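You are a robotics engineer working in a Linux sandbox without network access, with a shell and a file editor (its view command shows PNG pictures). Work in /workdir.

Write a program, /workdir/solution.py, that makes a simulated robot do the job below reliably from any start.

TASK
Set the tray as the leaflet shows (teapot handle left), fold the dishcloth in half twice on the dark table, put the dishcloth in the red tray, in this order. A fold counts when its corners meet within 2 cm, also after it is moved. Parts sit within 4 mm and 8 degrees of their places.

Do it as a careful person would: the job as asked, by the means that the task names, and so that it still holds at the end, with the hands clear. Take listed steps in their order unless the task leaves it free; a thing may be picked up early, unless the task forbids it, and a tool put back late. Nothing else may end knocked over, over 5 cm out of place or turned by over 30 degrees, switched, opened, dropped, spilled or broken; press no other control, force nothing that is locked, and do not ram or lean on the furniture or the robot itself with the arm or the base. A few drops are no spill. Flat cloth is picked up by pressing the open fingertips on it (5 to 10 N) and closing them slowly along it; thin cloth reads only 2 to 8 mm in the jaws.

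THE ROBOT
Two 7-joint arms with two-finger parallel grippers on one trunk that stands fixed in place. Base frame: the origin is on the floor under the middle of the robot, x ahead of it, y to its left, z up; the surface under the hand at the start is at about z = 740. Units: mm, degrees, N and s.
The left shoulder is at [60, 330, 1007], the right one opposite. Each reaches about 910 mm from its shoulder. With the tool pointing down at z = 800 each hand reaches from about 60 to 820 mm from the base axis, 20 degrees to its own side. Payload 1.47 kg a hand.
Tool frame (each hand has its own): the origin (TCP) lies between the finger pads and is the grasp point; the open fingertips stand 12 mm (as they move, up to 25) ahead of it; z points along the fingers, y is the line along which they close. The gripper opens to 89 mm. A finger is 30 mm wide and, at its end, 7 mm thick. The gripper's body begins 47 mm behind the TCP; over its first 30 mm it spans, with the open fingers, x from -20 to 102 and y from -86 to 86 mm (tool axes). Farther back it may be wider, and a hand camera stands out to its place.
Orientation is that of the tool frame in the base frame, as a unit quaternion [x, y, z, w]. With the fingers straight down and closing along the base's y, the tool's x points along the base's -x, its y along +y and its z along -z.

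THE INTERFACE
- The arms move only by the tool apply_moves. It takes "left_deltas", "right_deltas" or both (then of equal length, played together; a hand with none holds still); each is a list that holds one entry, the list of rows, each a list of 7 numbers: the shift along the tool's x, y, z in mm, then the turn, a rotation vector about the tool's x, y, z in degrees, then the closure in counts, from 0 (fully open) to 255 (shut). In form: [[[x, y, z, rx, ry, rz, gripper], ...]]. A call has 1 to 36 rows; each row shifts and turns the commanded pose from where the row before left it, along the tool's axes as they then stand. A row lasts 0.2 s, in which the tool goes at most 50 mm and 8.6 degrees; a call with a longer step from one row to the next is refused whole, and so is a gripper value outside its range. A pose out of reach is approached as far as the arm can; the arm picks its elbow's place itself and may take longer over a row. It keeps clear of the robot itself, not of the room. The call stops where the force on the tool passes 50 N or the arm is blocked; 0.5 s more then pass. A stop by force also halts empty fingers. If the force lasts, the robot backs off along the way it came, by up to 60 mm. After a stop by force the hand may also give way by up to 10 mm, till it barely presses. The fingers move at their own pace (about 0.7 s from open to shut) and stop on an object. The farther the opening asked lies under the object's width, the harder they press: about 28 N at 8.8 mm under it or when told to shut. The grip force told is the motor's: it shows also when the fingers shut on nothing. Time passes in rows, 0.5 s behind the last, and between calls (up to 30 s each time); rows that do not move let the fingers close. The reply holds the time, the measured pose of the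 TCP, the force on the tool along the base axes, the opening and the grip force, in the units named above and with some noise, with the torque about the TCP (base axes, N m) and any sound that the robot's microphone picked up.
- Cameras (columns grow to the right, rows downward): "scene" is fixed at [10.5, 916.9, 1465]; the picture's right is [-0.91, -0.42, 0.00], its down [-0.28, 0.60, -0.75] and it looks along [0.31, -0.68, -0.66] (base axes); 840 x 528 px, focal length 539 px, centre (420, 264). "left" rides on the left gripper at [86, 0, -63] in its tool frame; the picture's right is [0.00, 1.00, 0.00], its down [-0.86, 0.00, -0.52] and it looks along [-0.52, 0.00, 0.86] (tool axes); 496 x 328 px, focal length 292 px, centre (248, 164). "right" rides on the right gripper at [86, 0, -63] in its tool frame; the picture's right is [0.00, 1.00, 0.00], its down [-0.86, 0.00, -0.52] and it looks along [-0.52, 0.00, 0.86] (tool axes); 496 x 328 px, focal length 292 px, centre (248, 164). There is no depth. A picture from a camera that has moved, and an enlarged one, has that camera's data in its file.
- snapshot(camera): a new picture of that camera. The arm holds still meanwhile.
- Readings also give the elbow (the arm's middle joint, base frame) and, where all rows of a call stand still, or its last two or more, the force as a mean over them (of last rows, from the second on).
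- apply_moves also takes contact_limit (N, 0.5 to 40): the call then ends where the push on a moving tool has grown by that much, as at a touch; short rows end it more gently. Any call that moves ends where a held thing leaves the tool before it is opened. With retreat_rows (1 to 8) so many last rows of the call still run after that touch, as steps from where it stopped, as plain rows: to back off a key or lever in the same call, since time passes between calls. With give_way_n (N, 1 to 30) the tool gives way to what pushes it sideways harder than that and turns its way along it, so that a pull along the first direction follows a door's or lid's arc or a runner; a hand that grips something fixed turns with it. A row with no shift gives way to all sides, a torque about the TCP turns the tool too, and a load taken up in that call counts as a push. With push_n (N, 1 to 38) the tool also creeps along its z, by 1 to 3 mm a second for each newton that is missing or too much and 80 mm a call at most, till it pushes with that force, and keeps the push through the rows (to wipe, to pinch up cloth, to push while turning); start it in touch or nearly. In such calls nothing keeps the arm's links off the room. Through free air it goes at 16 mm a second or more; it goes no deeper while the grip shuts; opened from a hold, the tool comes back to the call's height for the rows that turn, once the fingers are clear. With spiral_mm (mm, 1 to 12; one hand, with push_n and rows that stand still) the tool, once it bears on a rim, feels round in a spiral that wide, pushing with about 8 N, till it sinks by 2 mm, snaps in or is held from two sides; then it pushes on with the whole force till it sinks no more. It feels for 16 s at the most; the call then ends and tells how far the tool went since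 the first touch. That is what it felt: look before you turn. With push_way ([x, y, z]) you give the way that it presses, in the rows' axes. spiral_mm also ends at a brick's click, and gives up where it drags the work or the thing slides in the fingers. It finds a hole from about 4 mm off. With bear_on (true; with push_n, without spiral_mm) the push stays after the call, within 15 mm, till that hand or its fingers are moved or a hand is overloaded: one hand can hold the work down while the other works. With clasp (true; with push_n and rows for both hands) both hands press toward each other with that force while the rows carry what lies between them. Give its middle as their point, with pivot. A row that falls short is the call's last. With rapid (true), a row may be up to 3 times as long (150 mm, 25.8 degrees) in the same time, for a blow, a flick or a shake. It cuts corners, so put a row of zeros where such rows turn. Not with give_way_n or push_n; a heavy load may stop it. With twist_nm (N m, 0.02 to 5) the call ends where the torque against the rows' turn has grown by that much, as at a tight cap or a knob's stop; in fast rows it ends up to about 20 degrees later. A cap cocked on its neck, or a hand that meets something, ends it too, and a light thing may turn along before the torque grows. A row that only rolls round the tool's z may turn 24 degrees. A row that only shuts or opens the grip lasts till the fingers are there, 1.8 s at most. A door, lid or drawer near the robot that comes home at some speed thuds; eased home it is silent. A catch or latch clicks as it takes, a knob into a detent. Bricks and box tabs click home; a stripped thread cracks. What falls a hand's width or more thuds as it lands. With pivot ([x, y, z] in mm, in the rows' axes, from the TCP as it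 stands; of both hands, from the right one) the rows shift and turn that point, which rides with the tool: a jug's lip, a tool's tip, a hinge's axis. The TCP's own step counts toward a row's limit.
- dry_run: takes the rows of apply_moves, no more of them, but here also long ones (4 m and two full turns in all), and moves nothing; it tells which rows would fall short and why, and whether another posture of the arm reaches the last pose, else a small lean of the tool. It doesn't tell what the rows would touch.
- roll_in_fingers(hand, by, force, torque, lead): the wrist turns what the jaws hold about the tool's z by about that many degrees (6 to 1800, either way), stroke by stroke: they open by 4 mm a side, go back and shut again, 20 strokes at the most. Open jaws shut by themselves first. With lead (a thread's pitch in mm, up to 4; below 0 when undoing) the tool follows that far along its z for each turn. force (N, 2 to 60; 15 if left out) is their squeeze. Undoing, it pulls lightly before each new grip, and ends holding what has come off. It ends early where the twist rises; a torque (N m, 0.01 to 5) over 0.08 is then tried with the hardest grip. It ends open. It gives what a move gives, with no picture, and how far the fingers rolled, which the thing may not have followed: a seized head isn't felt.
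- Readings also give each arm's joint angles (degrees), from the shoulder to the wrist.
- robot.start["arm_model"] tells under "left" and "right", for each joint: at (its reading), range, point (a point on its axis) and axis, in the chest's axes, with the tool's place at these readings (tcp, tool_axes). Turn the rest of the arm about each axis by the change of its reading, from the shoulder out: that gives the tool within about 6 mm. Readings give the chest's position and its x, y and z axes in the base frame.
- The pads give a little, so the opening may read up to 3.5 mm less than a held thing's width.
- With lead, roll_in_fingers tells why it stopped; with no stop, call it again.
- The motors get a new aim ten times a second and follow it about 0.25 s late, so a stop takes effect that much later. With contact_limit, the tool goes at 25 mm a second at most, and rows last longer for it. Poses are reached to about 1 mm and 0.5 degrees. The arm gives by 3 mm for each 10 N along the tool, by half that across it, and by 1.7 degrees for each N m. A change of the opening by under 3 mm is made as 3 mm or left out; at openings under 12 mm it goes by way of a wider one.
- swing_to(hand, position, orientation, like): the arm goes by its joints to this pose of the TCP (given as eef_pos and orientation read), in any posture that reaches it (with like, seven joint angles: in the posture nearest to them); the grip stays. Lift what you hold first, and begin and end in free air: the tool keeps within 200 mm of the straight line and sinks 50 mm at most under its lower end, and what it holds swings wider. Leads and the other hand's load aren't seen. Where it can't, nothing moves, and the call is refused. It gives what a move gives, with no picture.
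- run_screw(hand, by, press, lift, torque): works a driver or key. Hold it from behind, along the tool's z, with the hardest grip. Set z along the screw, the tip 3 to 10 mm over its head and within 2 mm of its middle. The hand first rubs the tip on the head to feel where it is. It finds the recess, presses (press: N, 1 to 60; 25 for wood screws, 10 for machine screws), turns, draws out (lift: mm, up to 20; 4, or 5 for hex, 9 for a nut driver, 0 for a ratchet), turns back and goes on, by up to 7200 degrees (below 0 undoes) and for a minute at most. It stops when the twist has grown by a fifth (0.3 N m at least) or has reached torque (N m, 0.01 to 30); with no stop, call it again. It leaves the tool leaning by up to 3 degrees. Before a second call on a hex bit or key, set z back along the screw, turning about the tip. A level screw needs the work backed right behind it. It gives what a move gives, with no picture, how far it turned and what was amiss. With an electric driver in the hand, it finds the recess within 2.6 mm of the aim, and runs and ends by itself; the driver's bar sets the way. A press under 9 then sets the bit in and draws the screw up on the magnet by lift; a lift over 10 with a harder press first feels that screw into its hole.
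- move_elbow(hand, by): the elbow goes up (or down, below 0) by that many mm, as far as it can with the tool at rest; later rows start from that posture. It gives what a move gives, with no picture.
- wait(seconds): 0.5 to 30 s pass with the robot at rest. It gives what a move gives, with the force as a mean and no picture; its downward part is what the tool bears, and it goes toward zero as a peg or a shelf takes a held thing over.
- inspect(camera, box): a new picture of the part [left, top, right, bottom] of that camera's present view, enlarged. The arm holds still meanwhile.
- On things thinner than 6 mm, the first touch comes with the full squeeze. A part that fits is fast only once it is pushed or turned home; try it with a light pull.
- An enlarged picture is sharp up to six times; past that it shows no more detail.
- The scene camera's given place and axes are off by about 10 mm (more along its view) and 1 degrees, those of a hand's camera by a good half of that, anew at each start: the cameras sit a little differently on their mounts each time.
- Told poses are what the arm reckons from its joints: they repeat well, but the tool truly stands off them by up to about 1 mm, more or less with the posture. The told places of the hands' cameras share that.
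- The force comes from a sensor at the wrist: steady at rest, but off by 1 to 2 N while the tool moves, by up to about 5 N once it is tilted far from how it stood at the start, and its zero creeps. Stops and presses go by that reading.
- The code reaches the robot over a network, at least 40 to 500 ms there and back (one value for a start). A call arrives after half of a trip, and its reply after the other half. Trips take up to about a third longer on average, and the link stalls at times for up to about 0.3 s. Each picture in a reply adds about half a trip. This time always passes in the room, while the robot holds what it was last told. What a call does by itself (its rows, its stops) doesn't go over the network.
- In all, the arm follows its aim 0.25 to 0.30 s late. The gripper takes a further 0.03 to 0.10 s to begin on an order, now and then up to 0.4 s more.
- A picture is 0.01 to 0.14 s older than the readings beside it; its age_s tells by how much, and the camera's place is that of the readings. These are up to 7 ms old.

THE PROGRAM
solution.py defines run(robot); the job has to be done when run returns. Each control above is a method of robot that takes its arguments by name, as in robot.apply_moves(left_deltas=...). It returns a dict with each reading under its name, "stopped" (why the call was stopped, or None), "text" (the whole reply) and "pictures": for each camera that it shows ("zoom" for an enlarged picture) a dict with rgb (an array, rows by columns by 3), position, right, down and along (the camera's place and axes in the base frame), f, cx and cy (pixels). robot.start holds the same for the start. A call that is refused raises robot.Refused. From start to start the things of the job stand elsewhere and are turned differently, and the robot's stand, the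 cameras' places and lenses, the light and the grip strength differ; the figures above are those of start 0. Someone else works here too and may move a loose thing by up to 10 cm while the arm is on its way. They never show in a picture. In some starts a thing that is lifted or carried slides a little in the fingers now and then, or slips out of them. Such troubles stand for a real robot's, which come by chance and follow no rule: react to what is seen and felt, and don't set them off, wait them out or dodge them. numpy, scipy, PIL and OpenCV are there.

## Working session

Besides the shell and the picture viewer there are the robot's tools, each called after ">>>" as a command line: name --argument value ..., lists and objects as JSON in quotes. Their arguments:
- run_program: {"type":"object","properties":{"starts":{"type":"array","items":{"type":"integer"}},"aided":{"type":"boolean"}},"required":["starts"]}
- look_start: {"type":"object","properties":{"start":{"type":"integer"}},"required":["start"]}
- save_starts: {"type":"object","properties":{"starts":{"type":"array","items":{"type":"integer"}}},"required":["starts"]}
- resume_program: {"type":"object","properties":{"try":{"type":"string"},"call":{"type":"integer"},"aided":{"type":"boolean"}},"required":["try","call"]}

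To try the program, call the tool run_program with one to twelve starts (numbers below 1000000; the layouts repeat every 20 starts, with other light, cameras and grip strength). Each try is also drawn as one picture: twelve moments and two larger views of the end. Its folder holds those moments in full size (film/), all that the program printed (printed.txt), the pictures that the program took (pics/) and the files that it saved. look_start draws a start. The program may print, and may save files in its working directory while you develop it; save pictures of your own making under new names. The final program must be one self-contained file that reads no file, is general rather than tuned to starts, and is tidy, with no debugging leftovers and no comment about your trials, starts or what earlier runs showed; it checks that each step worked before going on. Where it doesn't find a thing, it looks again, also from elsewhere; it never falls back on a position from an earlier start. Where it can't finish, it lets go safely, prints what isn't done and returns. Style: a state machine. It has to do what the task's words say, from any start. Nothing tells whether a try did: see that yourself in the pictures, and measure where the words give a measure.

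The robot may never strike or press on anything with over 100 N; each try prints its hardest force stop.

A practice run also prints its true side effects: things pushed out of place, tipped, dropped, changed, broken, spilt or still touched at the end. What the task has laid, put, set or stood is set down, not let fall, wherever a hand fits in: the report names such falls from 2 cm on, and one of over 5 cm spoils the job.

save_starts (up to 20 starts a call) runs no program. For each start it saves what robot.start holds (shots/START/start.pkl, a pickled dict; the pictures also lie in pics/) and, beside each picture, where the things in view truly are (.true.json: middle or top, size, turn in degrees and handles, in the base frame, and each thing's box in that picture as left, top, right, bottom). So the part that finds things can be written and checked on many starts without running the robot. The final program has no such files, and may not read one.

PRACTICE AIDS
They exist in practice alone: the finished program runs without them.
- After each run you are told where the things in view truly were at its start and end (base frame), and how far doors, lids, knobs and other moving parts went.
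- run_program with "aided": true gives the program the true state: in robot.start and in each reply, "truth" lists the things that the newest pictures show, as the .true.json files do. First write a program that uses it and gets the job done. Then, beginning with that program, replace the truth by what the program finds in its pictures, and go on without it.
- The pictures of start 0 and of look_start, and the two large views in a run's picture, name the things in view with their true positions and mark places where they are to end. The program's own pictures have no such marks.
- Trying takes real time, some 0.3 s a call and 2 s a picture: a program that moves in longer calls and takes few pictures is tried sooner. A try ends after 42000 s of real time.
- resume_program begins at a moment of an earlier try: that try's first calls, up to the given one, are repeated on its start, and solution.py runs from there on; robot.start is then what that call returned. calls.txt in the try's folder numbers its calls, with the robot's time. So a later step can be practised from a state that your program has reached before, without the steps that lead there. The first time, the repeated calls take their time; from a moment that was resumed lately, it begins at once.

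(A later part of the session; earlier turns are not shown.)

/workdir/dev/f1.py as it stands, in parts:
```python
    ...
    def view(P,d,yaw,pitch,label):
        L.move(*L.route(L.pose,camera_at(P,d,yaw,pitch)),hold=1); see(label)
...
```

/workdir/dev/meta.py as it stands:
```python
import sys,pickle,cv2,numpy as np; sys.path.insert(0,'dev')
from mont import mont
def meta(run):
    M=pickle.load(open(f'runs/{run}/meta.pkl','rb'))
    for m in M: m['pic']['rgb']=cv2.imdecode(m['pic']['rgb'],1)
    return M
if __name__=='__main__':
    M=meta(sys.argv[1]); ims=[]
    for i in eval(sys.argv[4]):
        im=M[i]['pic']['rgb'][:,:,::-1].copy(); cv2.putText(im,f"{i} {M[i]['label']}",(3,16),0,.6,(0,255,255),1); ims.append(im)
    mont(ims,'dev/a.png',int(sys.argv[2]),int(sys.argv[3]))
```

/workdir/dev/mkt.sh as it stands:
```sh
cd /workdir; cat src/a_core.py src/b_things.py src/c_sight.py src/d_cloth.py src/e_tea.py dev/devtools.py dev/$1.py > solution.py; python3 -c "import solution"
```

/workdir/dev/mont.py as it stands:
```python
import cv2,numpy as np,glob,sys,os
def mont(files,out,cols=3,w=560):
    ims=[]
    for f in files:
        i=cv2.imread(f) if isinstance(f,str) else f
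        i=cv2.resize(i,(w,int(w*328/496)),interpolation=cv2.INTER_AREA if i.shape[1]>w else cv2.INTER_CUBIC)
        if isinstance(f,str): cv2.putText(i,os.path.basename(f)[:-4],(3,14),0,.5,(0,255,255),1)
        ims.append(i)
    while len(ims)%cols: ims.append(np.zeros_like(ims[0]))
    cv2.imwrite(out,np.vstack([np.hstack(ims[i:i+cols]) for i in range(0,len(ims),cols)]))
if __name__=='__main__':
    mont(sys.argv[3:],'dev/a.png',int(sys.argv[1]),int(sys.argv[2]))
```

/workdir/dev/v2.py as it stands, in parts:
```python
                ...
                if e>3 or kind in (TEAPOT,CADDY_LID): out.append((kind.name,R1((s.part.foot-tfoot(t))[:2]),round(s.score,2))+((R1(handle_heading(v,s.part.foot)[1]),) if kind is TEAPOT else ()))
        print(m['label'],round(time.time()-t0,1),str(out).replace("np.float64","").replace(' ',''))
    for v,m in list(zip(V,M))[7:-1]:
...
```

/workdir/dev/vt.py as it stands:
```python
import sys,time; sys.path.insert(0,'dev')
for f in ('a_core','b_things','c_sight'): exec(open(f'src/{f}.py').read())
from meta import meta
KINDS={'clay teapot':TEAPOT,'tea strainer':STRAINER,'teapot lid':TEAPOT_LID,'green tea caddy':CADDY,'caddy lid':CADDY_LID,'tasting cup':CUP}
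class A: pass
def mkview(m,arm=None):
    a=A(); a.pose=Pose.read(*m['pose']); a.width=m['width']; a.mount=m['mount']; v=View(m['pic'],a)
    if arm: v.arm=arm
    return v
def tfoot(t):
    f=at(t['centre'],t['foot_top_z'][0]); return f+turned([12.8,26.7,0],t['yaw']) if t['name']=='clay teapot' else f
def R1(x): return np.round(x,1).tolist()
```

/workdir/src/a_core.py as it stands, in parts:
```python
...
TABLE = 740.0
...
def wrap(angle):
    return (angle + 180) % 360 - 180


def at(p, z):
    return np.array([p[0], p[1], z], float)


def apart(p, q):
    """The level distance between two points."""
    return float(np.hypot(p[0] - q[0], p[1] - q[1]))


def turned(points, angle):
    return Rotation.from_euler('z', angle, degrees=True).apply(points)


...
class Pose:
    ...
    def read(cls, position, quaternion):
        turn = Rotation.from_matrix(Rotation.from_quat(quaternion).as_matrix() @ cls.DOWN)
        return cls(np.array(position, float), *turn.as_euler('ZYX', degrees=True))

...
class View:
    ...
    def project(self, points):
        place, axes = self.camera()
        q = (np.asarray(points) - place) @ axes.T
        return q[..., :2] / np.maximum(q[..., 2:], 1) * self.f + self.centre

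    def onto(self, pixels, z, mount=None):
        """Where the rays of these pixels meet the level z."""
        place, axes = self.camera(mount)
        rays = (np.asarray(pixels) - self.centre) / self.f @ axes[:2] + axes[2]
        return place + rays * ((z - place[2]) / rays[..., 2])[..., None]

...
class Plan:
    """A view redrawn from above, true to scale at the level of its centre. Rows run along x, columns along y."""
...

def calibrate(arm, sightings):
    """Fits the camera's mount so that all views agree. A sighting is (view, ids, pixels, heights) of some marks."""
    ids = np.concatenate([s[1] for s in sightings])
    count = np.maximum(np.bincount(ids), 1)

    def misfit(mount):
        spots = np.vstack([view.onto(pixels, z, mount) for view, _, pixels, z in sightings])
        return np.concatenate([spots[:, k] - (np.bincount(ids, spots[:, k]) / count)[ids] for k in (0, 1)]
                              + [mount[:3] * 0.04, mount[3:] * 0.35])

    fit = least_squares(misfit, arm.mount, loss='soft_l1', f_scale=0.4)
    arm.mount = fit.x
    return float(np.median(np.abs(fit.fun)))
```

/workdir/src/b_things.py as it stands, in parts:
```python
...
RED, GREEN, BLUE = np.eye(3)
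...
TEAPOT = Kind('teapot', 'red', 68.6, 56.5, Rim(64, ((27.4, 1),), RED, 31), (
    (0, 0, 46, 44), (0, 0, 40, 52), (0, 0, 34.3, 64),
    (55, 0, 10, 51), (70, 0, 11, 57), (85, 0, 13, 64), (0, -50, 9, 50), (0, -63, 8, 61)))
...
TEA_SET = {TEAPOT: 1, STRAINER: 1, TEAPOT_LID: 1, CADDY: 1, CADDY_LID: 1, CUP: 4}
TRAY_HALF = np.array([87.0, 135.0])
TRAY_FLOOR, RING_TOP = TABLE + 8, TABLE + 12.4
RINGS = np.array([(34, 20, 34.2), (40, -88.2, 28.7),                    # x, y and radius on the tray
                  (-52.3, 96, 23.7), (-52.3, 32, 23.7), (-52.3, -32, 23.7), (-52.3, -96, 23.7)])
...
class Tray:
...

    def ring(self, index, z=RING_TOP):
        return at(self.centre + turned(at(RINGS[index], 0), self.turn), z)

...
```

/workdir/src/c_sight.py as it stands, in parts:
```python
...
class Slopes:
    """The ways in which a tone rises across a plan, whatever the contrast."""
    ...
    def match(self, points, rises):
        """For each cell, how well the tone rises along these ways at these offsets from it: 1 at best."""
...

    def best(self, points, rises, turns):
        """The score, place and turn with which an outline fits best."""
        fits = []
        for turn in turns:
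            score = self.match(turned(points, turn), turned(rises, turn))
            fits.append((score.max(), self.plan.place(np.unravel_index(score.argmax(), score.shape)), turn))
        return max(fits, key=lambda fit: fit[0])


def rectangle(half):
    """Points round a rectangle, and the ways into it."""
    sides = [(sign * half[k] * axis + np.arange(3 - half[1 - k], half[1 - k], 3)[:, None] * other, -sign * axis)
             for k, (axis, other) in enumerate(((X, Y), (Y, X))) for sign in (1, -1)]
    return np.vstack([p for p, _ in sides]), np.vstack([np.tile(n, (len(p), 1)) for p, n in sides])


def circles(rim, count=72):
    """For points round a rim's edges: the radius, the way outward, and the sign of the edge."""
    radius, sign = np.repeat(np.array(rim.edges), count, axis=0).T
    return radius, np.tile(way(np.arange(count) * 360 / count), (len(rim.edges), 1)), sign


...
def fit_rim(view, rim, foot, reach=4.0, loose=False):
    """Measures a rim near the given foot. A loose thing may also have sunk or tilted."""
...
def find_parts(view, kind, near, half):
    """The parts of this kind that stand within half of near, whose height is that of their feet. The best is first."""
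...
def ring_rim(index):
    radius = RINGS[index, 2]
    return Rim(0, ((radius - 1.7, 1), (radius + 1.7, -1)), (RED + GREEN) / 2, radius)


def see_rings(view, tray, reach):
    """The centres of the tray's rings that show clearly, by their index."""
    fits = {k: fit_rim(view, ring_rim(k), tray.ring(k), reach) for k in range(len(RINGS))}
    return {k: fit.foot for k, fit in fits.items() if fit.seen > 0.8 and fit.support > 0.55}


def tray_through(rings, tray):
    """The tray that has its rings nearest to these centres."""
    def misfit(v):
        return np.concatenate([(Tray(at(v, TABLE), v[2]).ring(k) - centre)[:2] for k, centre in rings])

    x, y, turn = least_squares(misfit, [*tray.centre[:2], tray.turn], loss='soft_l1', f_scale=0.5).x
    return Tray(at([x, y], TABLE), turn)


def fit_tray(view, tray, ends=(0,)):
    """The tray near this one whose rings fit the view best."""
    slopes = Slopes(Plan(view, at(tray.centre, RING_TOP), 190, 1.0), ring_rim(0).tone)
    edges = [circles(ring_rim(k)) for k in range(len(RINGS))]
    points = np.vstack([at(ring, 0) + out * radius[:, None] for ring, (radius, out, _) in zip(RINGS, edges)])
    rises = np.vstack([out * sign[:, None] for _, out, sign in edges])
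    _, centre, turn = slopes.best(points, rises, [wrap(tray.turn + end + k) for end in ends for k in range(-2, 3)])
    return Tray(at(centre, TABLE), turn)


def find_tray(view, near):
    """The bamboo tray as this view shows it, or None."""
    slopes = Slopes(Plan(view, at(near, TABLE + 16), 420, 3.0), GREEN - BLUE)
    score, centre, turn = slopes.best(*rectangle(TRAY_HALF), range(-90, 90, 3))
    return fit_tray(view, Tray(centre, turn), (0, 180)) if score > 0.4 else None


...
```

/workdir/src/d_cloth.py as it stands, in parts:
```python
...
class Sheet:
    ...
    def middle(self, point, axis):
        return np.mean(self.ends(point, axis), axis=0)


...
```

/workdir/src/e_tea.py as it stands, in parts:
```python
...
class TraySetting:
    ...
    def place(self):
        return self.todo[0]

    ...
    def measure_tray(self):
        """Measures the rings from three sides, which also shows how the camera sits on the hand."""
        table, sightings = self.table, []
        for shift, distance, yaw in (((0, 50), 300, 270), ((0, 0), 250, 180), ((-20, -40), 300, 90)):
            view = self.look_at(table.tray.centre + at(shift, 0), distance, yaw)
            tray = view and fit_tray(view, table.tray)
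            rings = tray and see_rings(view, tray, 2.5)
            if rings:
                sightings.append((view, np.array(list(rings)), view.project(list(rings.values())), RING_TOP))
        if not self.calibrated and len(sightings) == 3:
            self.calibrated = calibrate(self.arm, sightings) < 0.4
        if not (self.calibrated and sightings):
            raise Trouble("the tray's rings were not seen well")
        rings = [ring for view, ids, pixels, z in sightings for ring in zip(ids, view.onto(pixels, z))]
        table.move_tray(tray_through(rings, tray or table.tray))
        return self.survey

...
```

```bash
cd /workdir && for s in 100 101 102 103; do echo "--- $s"; cut -c1-220 runs/044_start$s/log.txt; done; python3 dev/meta.py 044_start100 4 400 "range(len(M))"
```

```text
--- 100
TROUBLE measure_tray the tray's rings were not seen well 10.9
TROUBLE measure_tray the tray's rings were not seen well 30.0
TROUBLE measure_tray the tray's rings were not seen well 49.0
END 9 62.4
--- 101
tray [585.7, 226.0, 740.0] 0.4 [2.6, 5.2, 3.8, -0.0, 0.6, -0.6] 15.1
survey 12 29.7
== teapot 73.9 [212.0, 390.4, 0.0] err [-0.6, -0.1, -0.0, 1, 0]
TROUBLE grip the teapot is not where it was 76.7
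tray [585.9, 225.8, 740.0] 0.4 [2.6, 5.2, 3.8, -0.0, 0.6, -0.6] 89.3
survey 26 104.0
== teapot 148.5 [34.0, 210.4, 0.0] err [0.3, -0.0, -0.0, 1, 0]
 w 67.1 held [0.7, 0.0, 77.7] [-1.1, -0.3, 79.9]
 w 67.1 held [-1.9, 0.0, 77.8] ([-3.7, -0.7, 80.0], [0.1, 0.2, -0.0]) err [-0.2, 0.2, 4.6, 1, 3]
  put {'contact_limit': 5} z 825.7 dz -0.1 [0.1, -0.2, -1.9] stopped in row 7 (left hand): the force on the too
 err [0.2, 0.3, -0.0, 0, 0] off [-0.8, -0.2]
== strainer 182.1 [150.0, 170.0, 0.0] err [0.1, 0.2, -0.0, 0]
 w 57.3 held [0.5, 0.0, 51.2] [-1.1, 0.2, 53.7]
 w 56.9 held [2.6, 0.0, 48.2] ([1.0, 2.4, 50.7], [0.2, 0.2, -0.0]) err [0.3, 2.1, 2.7, 4]
  put {'contact_limit': 5} z 834.0 dz 7.8 [-0.3, 0.2, 1.0] stopped in row 15 (left hand): the force on the to
 err [0.9, 1.3, -0.0, 0] off [-0.9, 1.2]
== teapot lid 215.9 [140.0, 170.0, 0.0] err [0.9, 0.2, -0.0, 0]
 w 17.6 held [-0.2, -0.0, 42.8] [-1.7, 0.1, 42.1]
 w 17.6 held [-0.2, -0.0, 42.8] ([-2.4, 0.3, 42.5], [4.4, -0.7, 0.2]) err [1.0, 0.9, -0.5, 0]
  put {'contact_limit': 5} z 849.6 dz -0.2 [-0.1, -0.2, 0.3] stopped in row 8 (left hand): the force on the too
 err [0.6, 0.8, -0.0, 0] off [-0.2, 1.7]
== caddy 245.0 [160.0, 140.0, 0.0] err [0.9, 0.8, -0.0, 0]
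 w 50.7 held [-0.1, -0.0, 70.7] [-0.5, -0.4, 71.9]
 w 50.7 held [-0.1, -0.0, 70.7] ([-0.7, -0.7, 72.2], [-0.2, 0.2, 0.0]) err [1.2, 0.6, 0.1, 1]
  put {'contact_limit': 5} z 818.6 dz -0.1 [-0.5, 0.2, 0.7] stopped in row 7 (left hand): the force on the too
 err [0.3, 0.5, -0.0, 0] off [-0.1, 0.6]
== caddy lid 272.2 [140.0, 160.0, 0.0] err [1.1, -0.1, -0.0, 0]
 w 51.5 held [-0.4, 0.0, 29.2] [-1.6, -0.1, 31.6]
 w 51.5 held [-0.4, 0.0, 29.2] ([-1.7, 0.4, 31.3], [0.1, -0.6, 0.0]) err [1.8, 0.2, 0.1, 0]
  put {'contact_limit': 5} z 832.7 dz 2.5 [0.4, -0.7, 1.2] stopped in row 11 (left hand): the force on the to
  put {'push_n': 15} z 820.9 dz  [0.5, -1.0, 8.9] None
 err [-0.2, 0.5, -3.0, 0] off [-0.6, 0.6]
== cup 303.0 [190.0, 160.0, 0.0] err [0.4, 0.5, -0.0, 0]
 w 48.4 held [0.1, 0.0, 56.2] [-1.1, -0.7, 58.0]
 w 48.4 held [0.1, 0.0, 56.2] ([-1.1, -0.1, 57.9], [-0.0, 0.1, 0.0]) err [0.8, 0.3, 0.3, 0]
  put {'contact_limit': 5} z 804.1 dz -0.1 [0.3, -0.2, 0.3] stopped in row 7 (left hand): the force on the too
 err [-0.1, 0.2, -0.0, 0] off [-0.3, 0.7]
== cup 331.6 [200.0, 70.0, 0.0] err [0.3, 1.3, -0.0, 0]
 w 48.4 held [0.1, -0.0, 55.8] [-0.8, -0.3, 57.7]
 w 48.4 held [0.1, -0.0, 55.8] ([-1.5, 0.1, 58.1], [0.2, -0.2, -0.0]) err [0.0, 0.2, 0.4, 0]
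  put {'contact_limit': 5} z 803.5 dz -0.3 [0.2, -0.1, 0.2] stopped in row 6 (left hand): the force on the too
 err [0.1, 0.9, -0.0, 0] off [0.3, 0.4]
== cup 363.6 [310.0, 310.0, -20.0] err [-0.3, 0.2, -0.0, 0]
 w 47.6 held [11.0, 0.0, 53.9] None
 w 47.6 held [11.0, 0.0, 53.9] ([8.1, -0.2, 56.4], [0.9, -0.0, -0.3]) err [0.5, -0.1, 0.0, 0]
  put {'contact_limit': 5} z 802.4 dz 0.0 [0.0, -1.0, 0.1] stopped in row 6 (left hand): the force on the too
 err [-0.2, 0.4, -0.0, 0] off [-0.5, 0.9]
== cup 407.4 [210.0, 270.0, 0.0] err [-0.2, 0.4, -0.0, 0]
 w 48.4 held [-0.1, -0.0, 55.4] [-0.5, -0.3, 57.1]
 w 48.4 held [-0.1, -0.0, 55.4] ([-0.0, -0.4, 56.8], [-0.4, 0.3, 0.0]) err [0.9, -0.1, 0.4, 1]
  put {'contact_limit': 5} z 803.3 dz -0.1 [-0.2, -0.6, 0.3] stopped in row 6 (left hand): the force on the too
 err [-0.3, 0.4, -0.0, 0] off [-0.3, 1.0]
END 0 432.9
--- 102
TROUBLE measure_tray the tray's rings were not seen well 14.2
TROUBLE measure_tray the tray's rings were not seen well 36.2
TROUBLE measure_tray the tray's rings were not seen well 58.1
END 9 71.2
--- 103
tray [570.1, 266.2, 740.0] -0.6 [15.1, -12.8, 219.9, 0.1, -16.5, 0.5] 10.7
TROUBLE survey the teapot was not found 23.2
TROUBLE find_tray the tray and the leaflet were not found 71.3
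TROUBLE find_tray the tray and the leaflet were not found 86.6
END 9 99.2
```

View /workdir/dev/a.png

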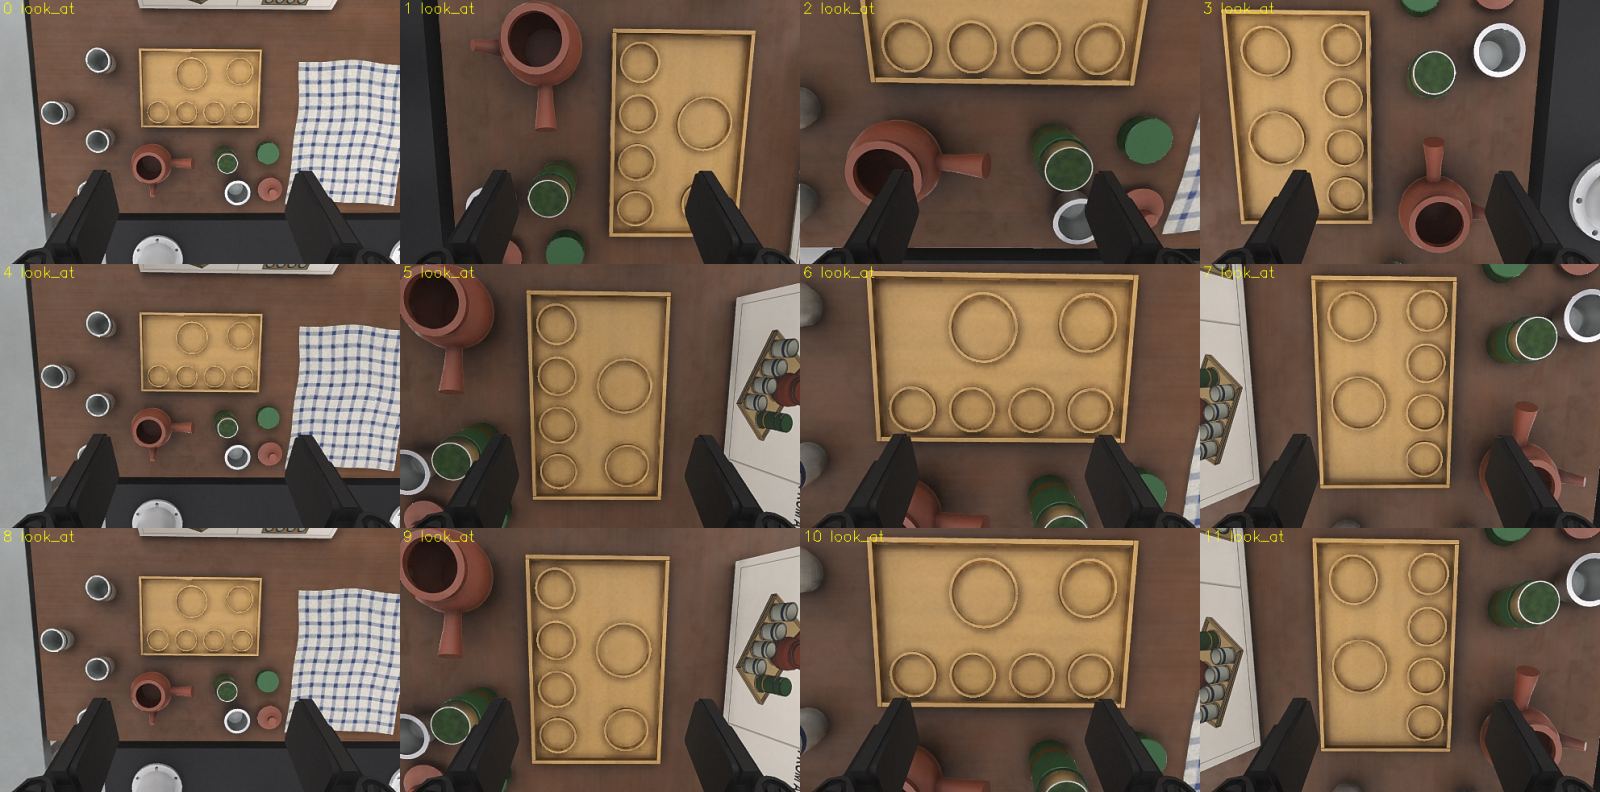

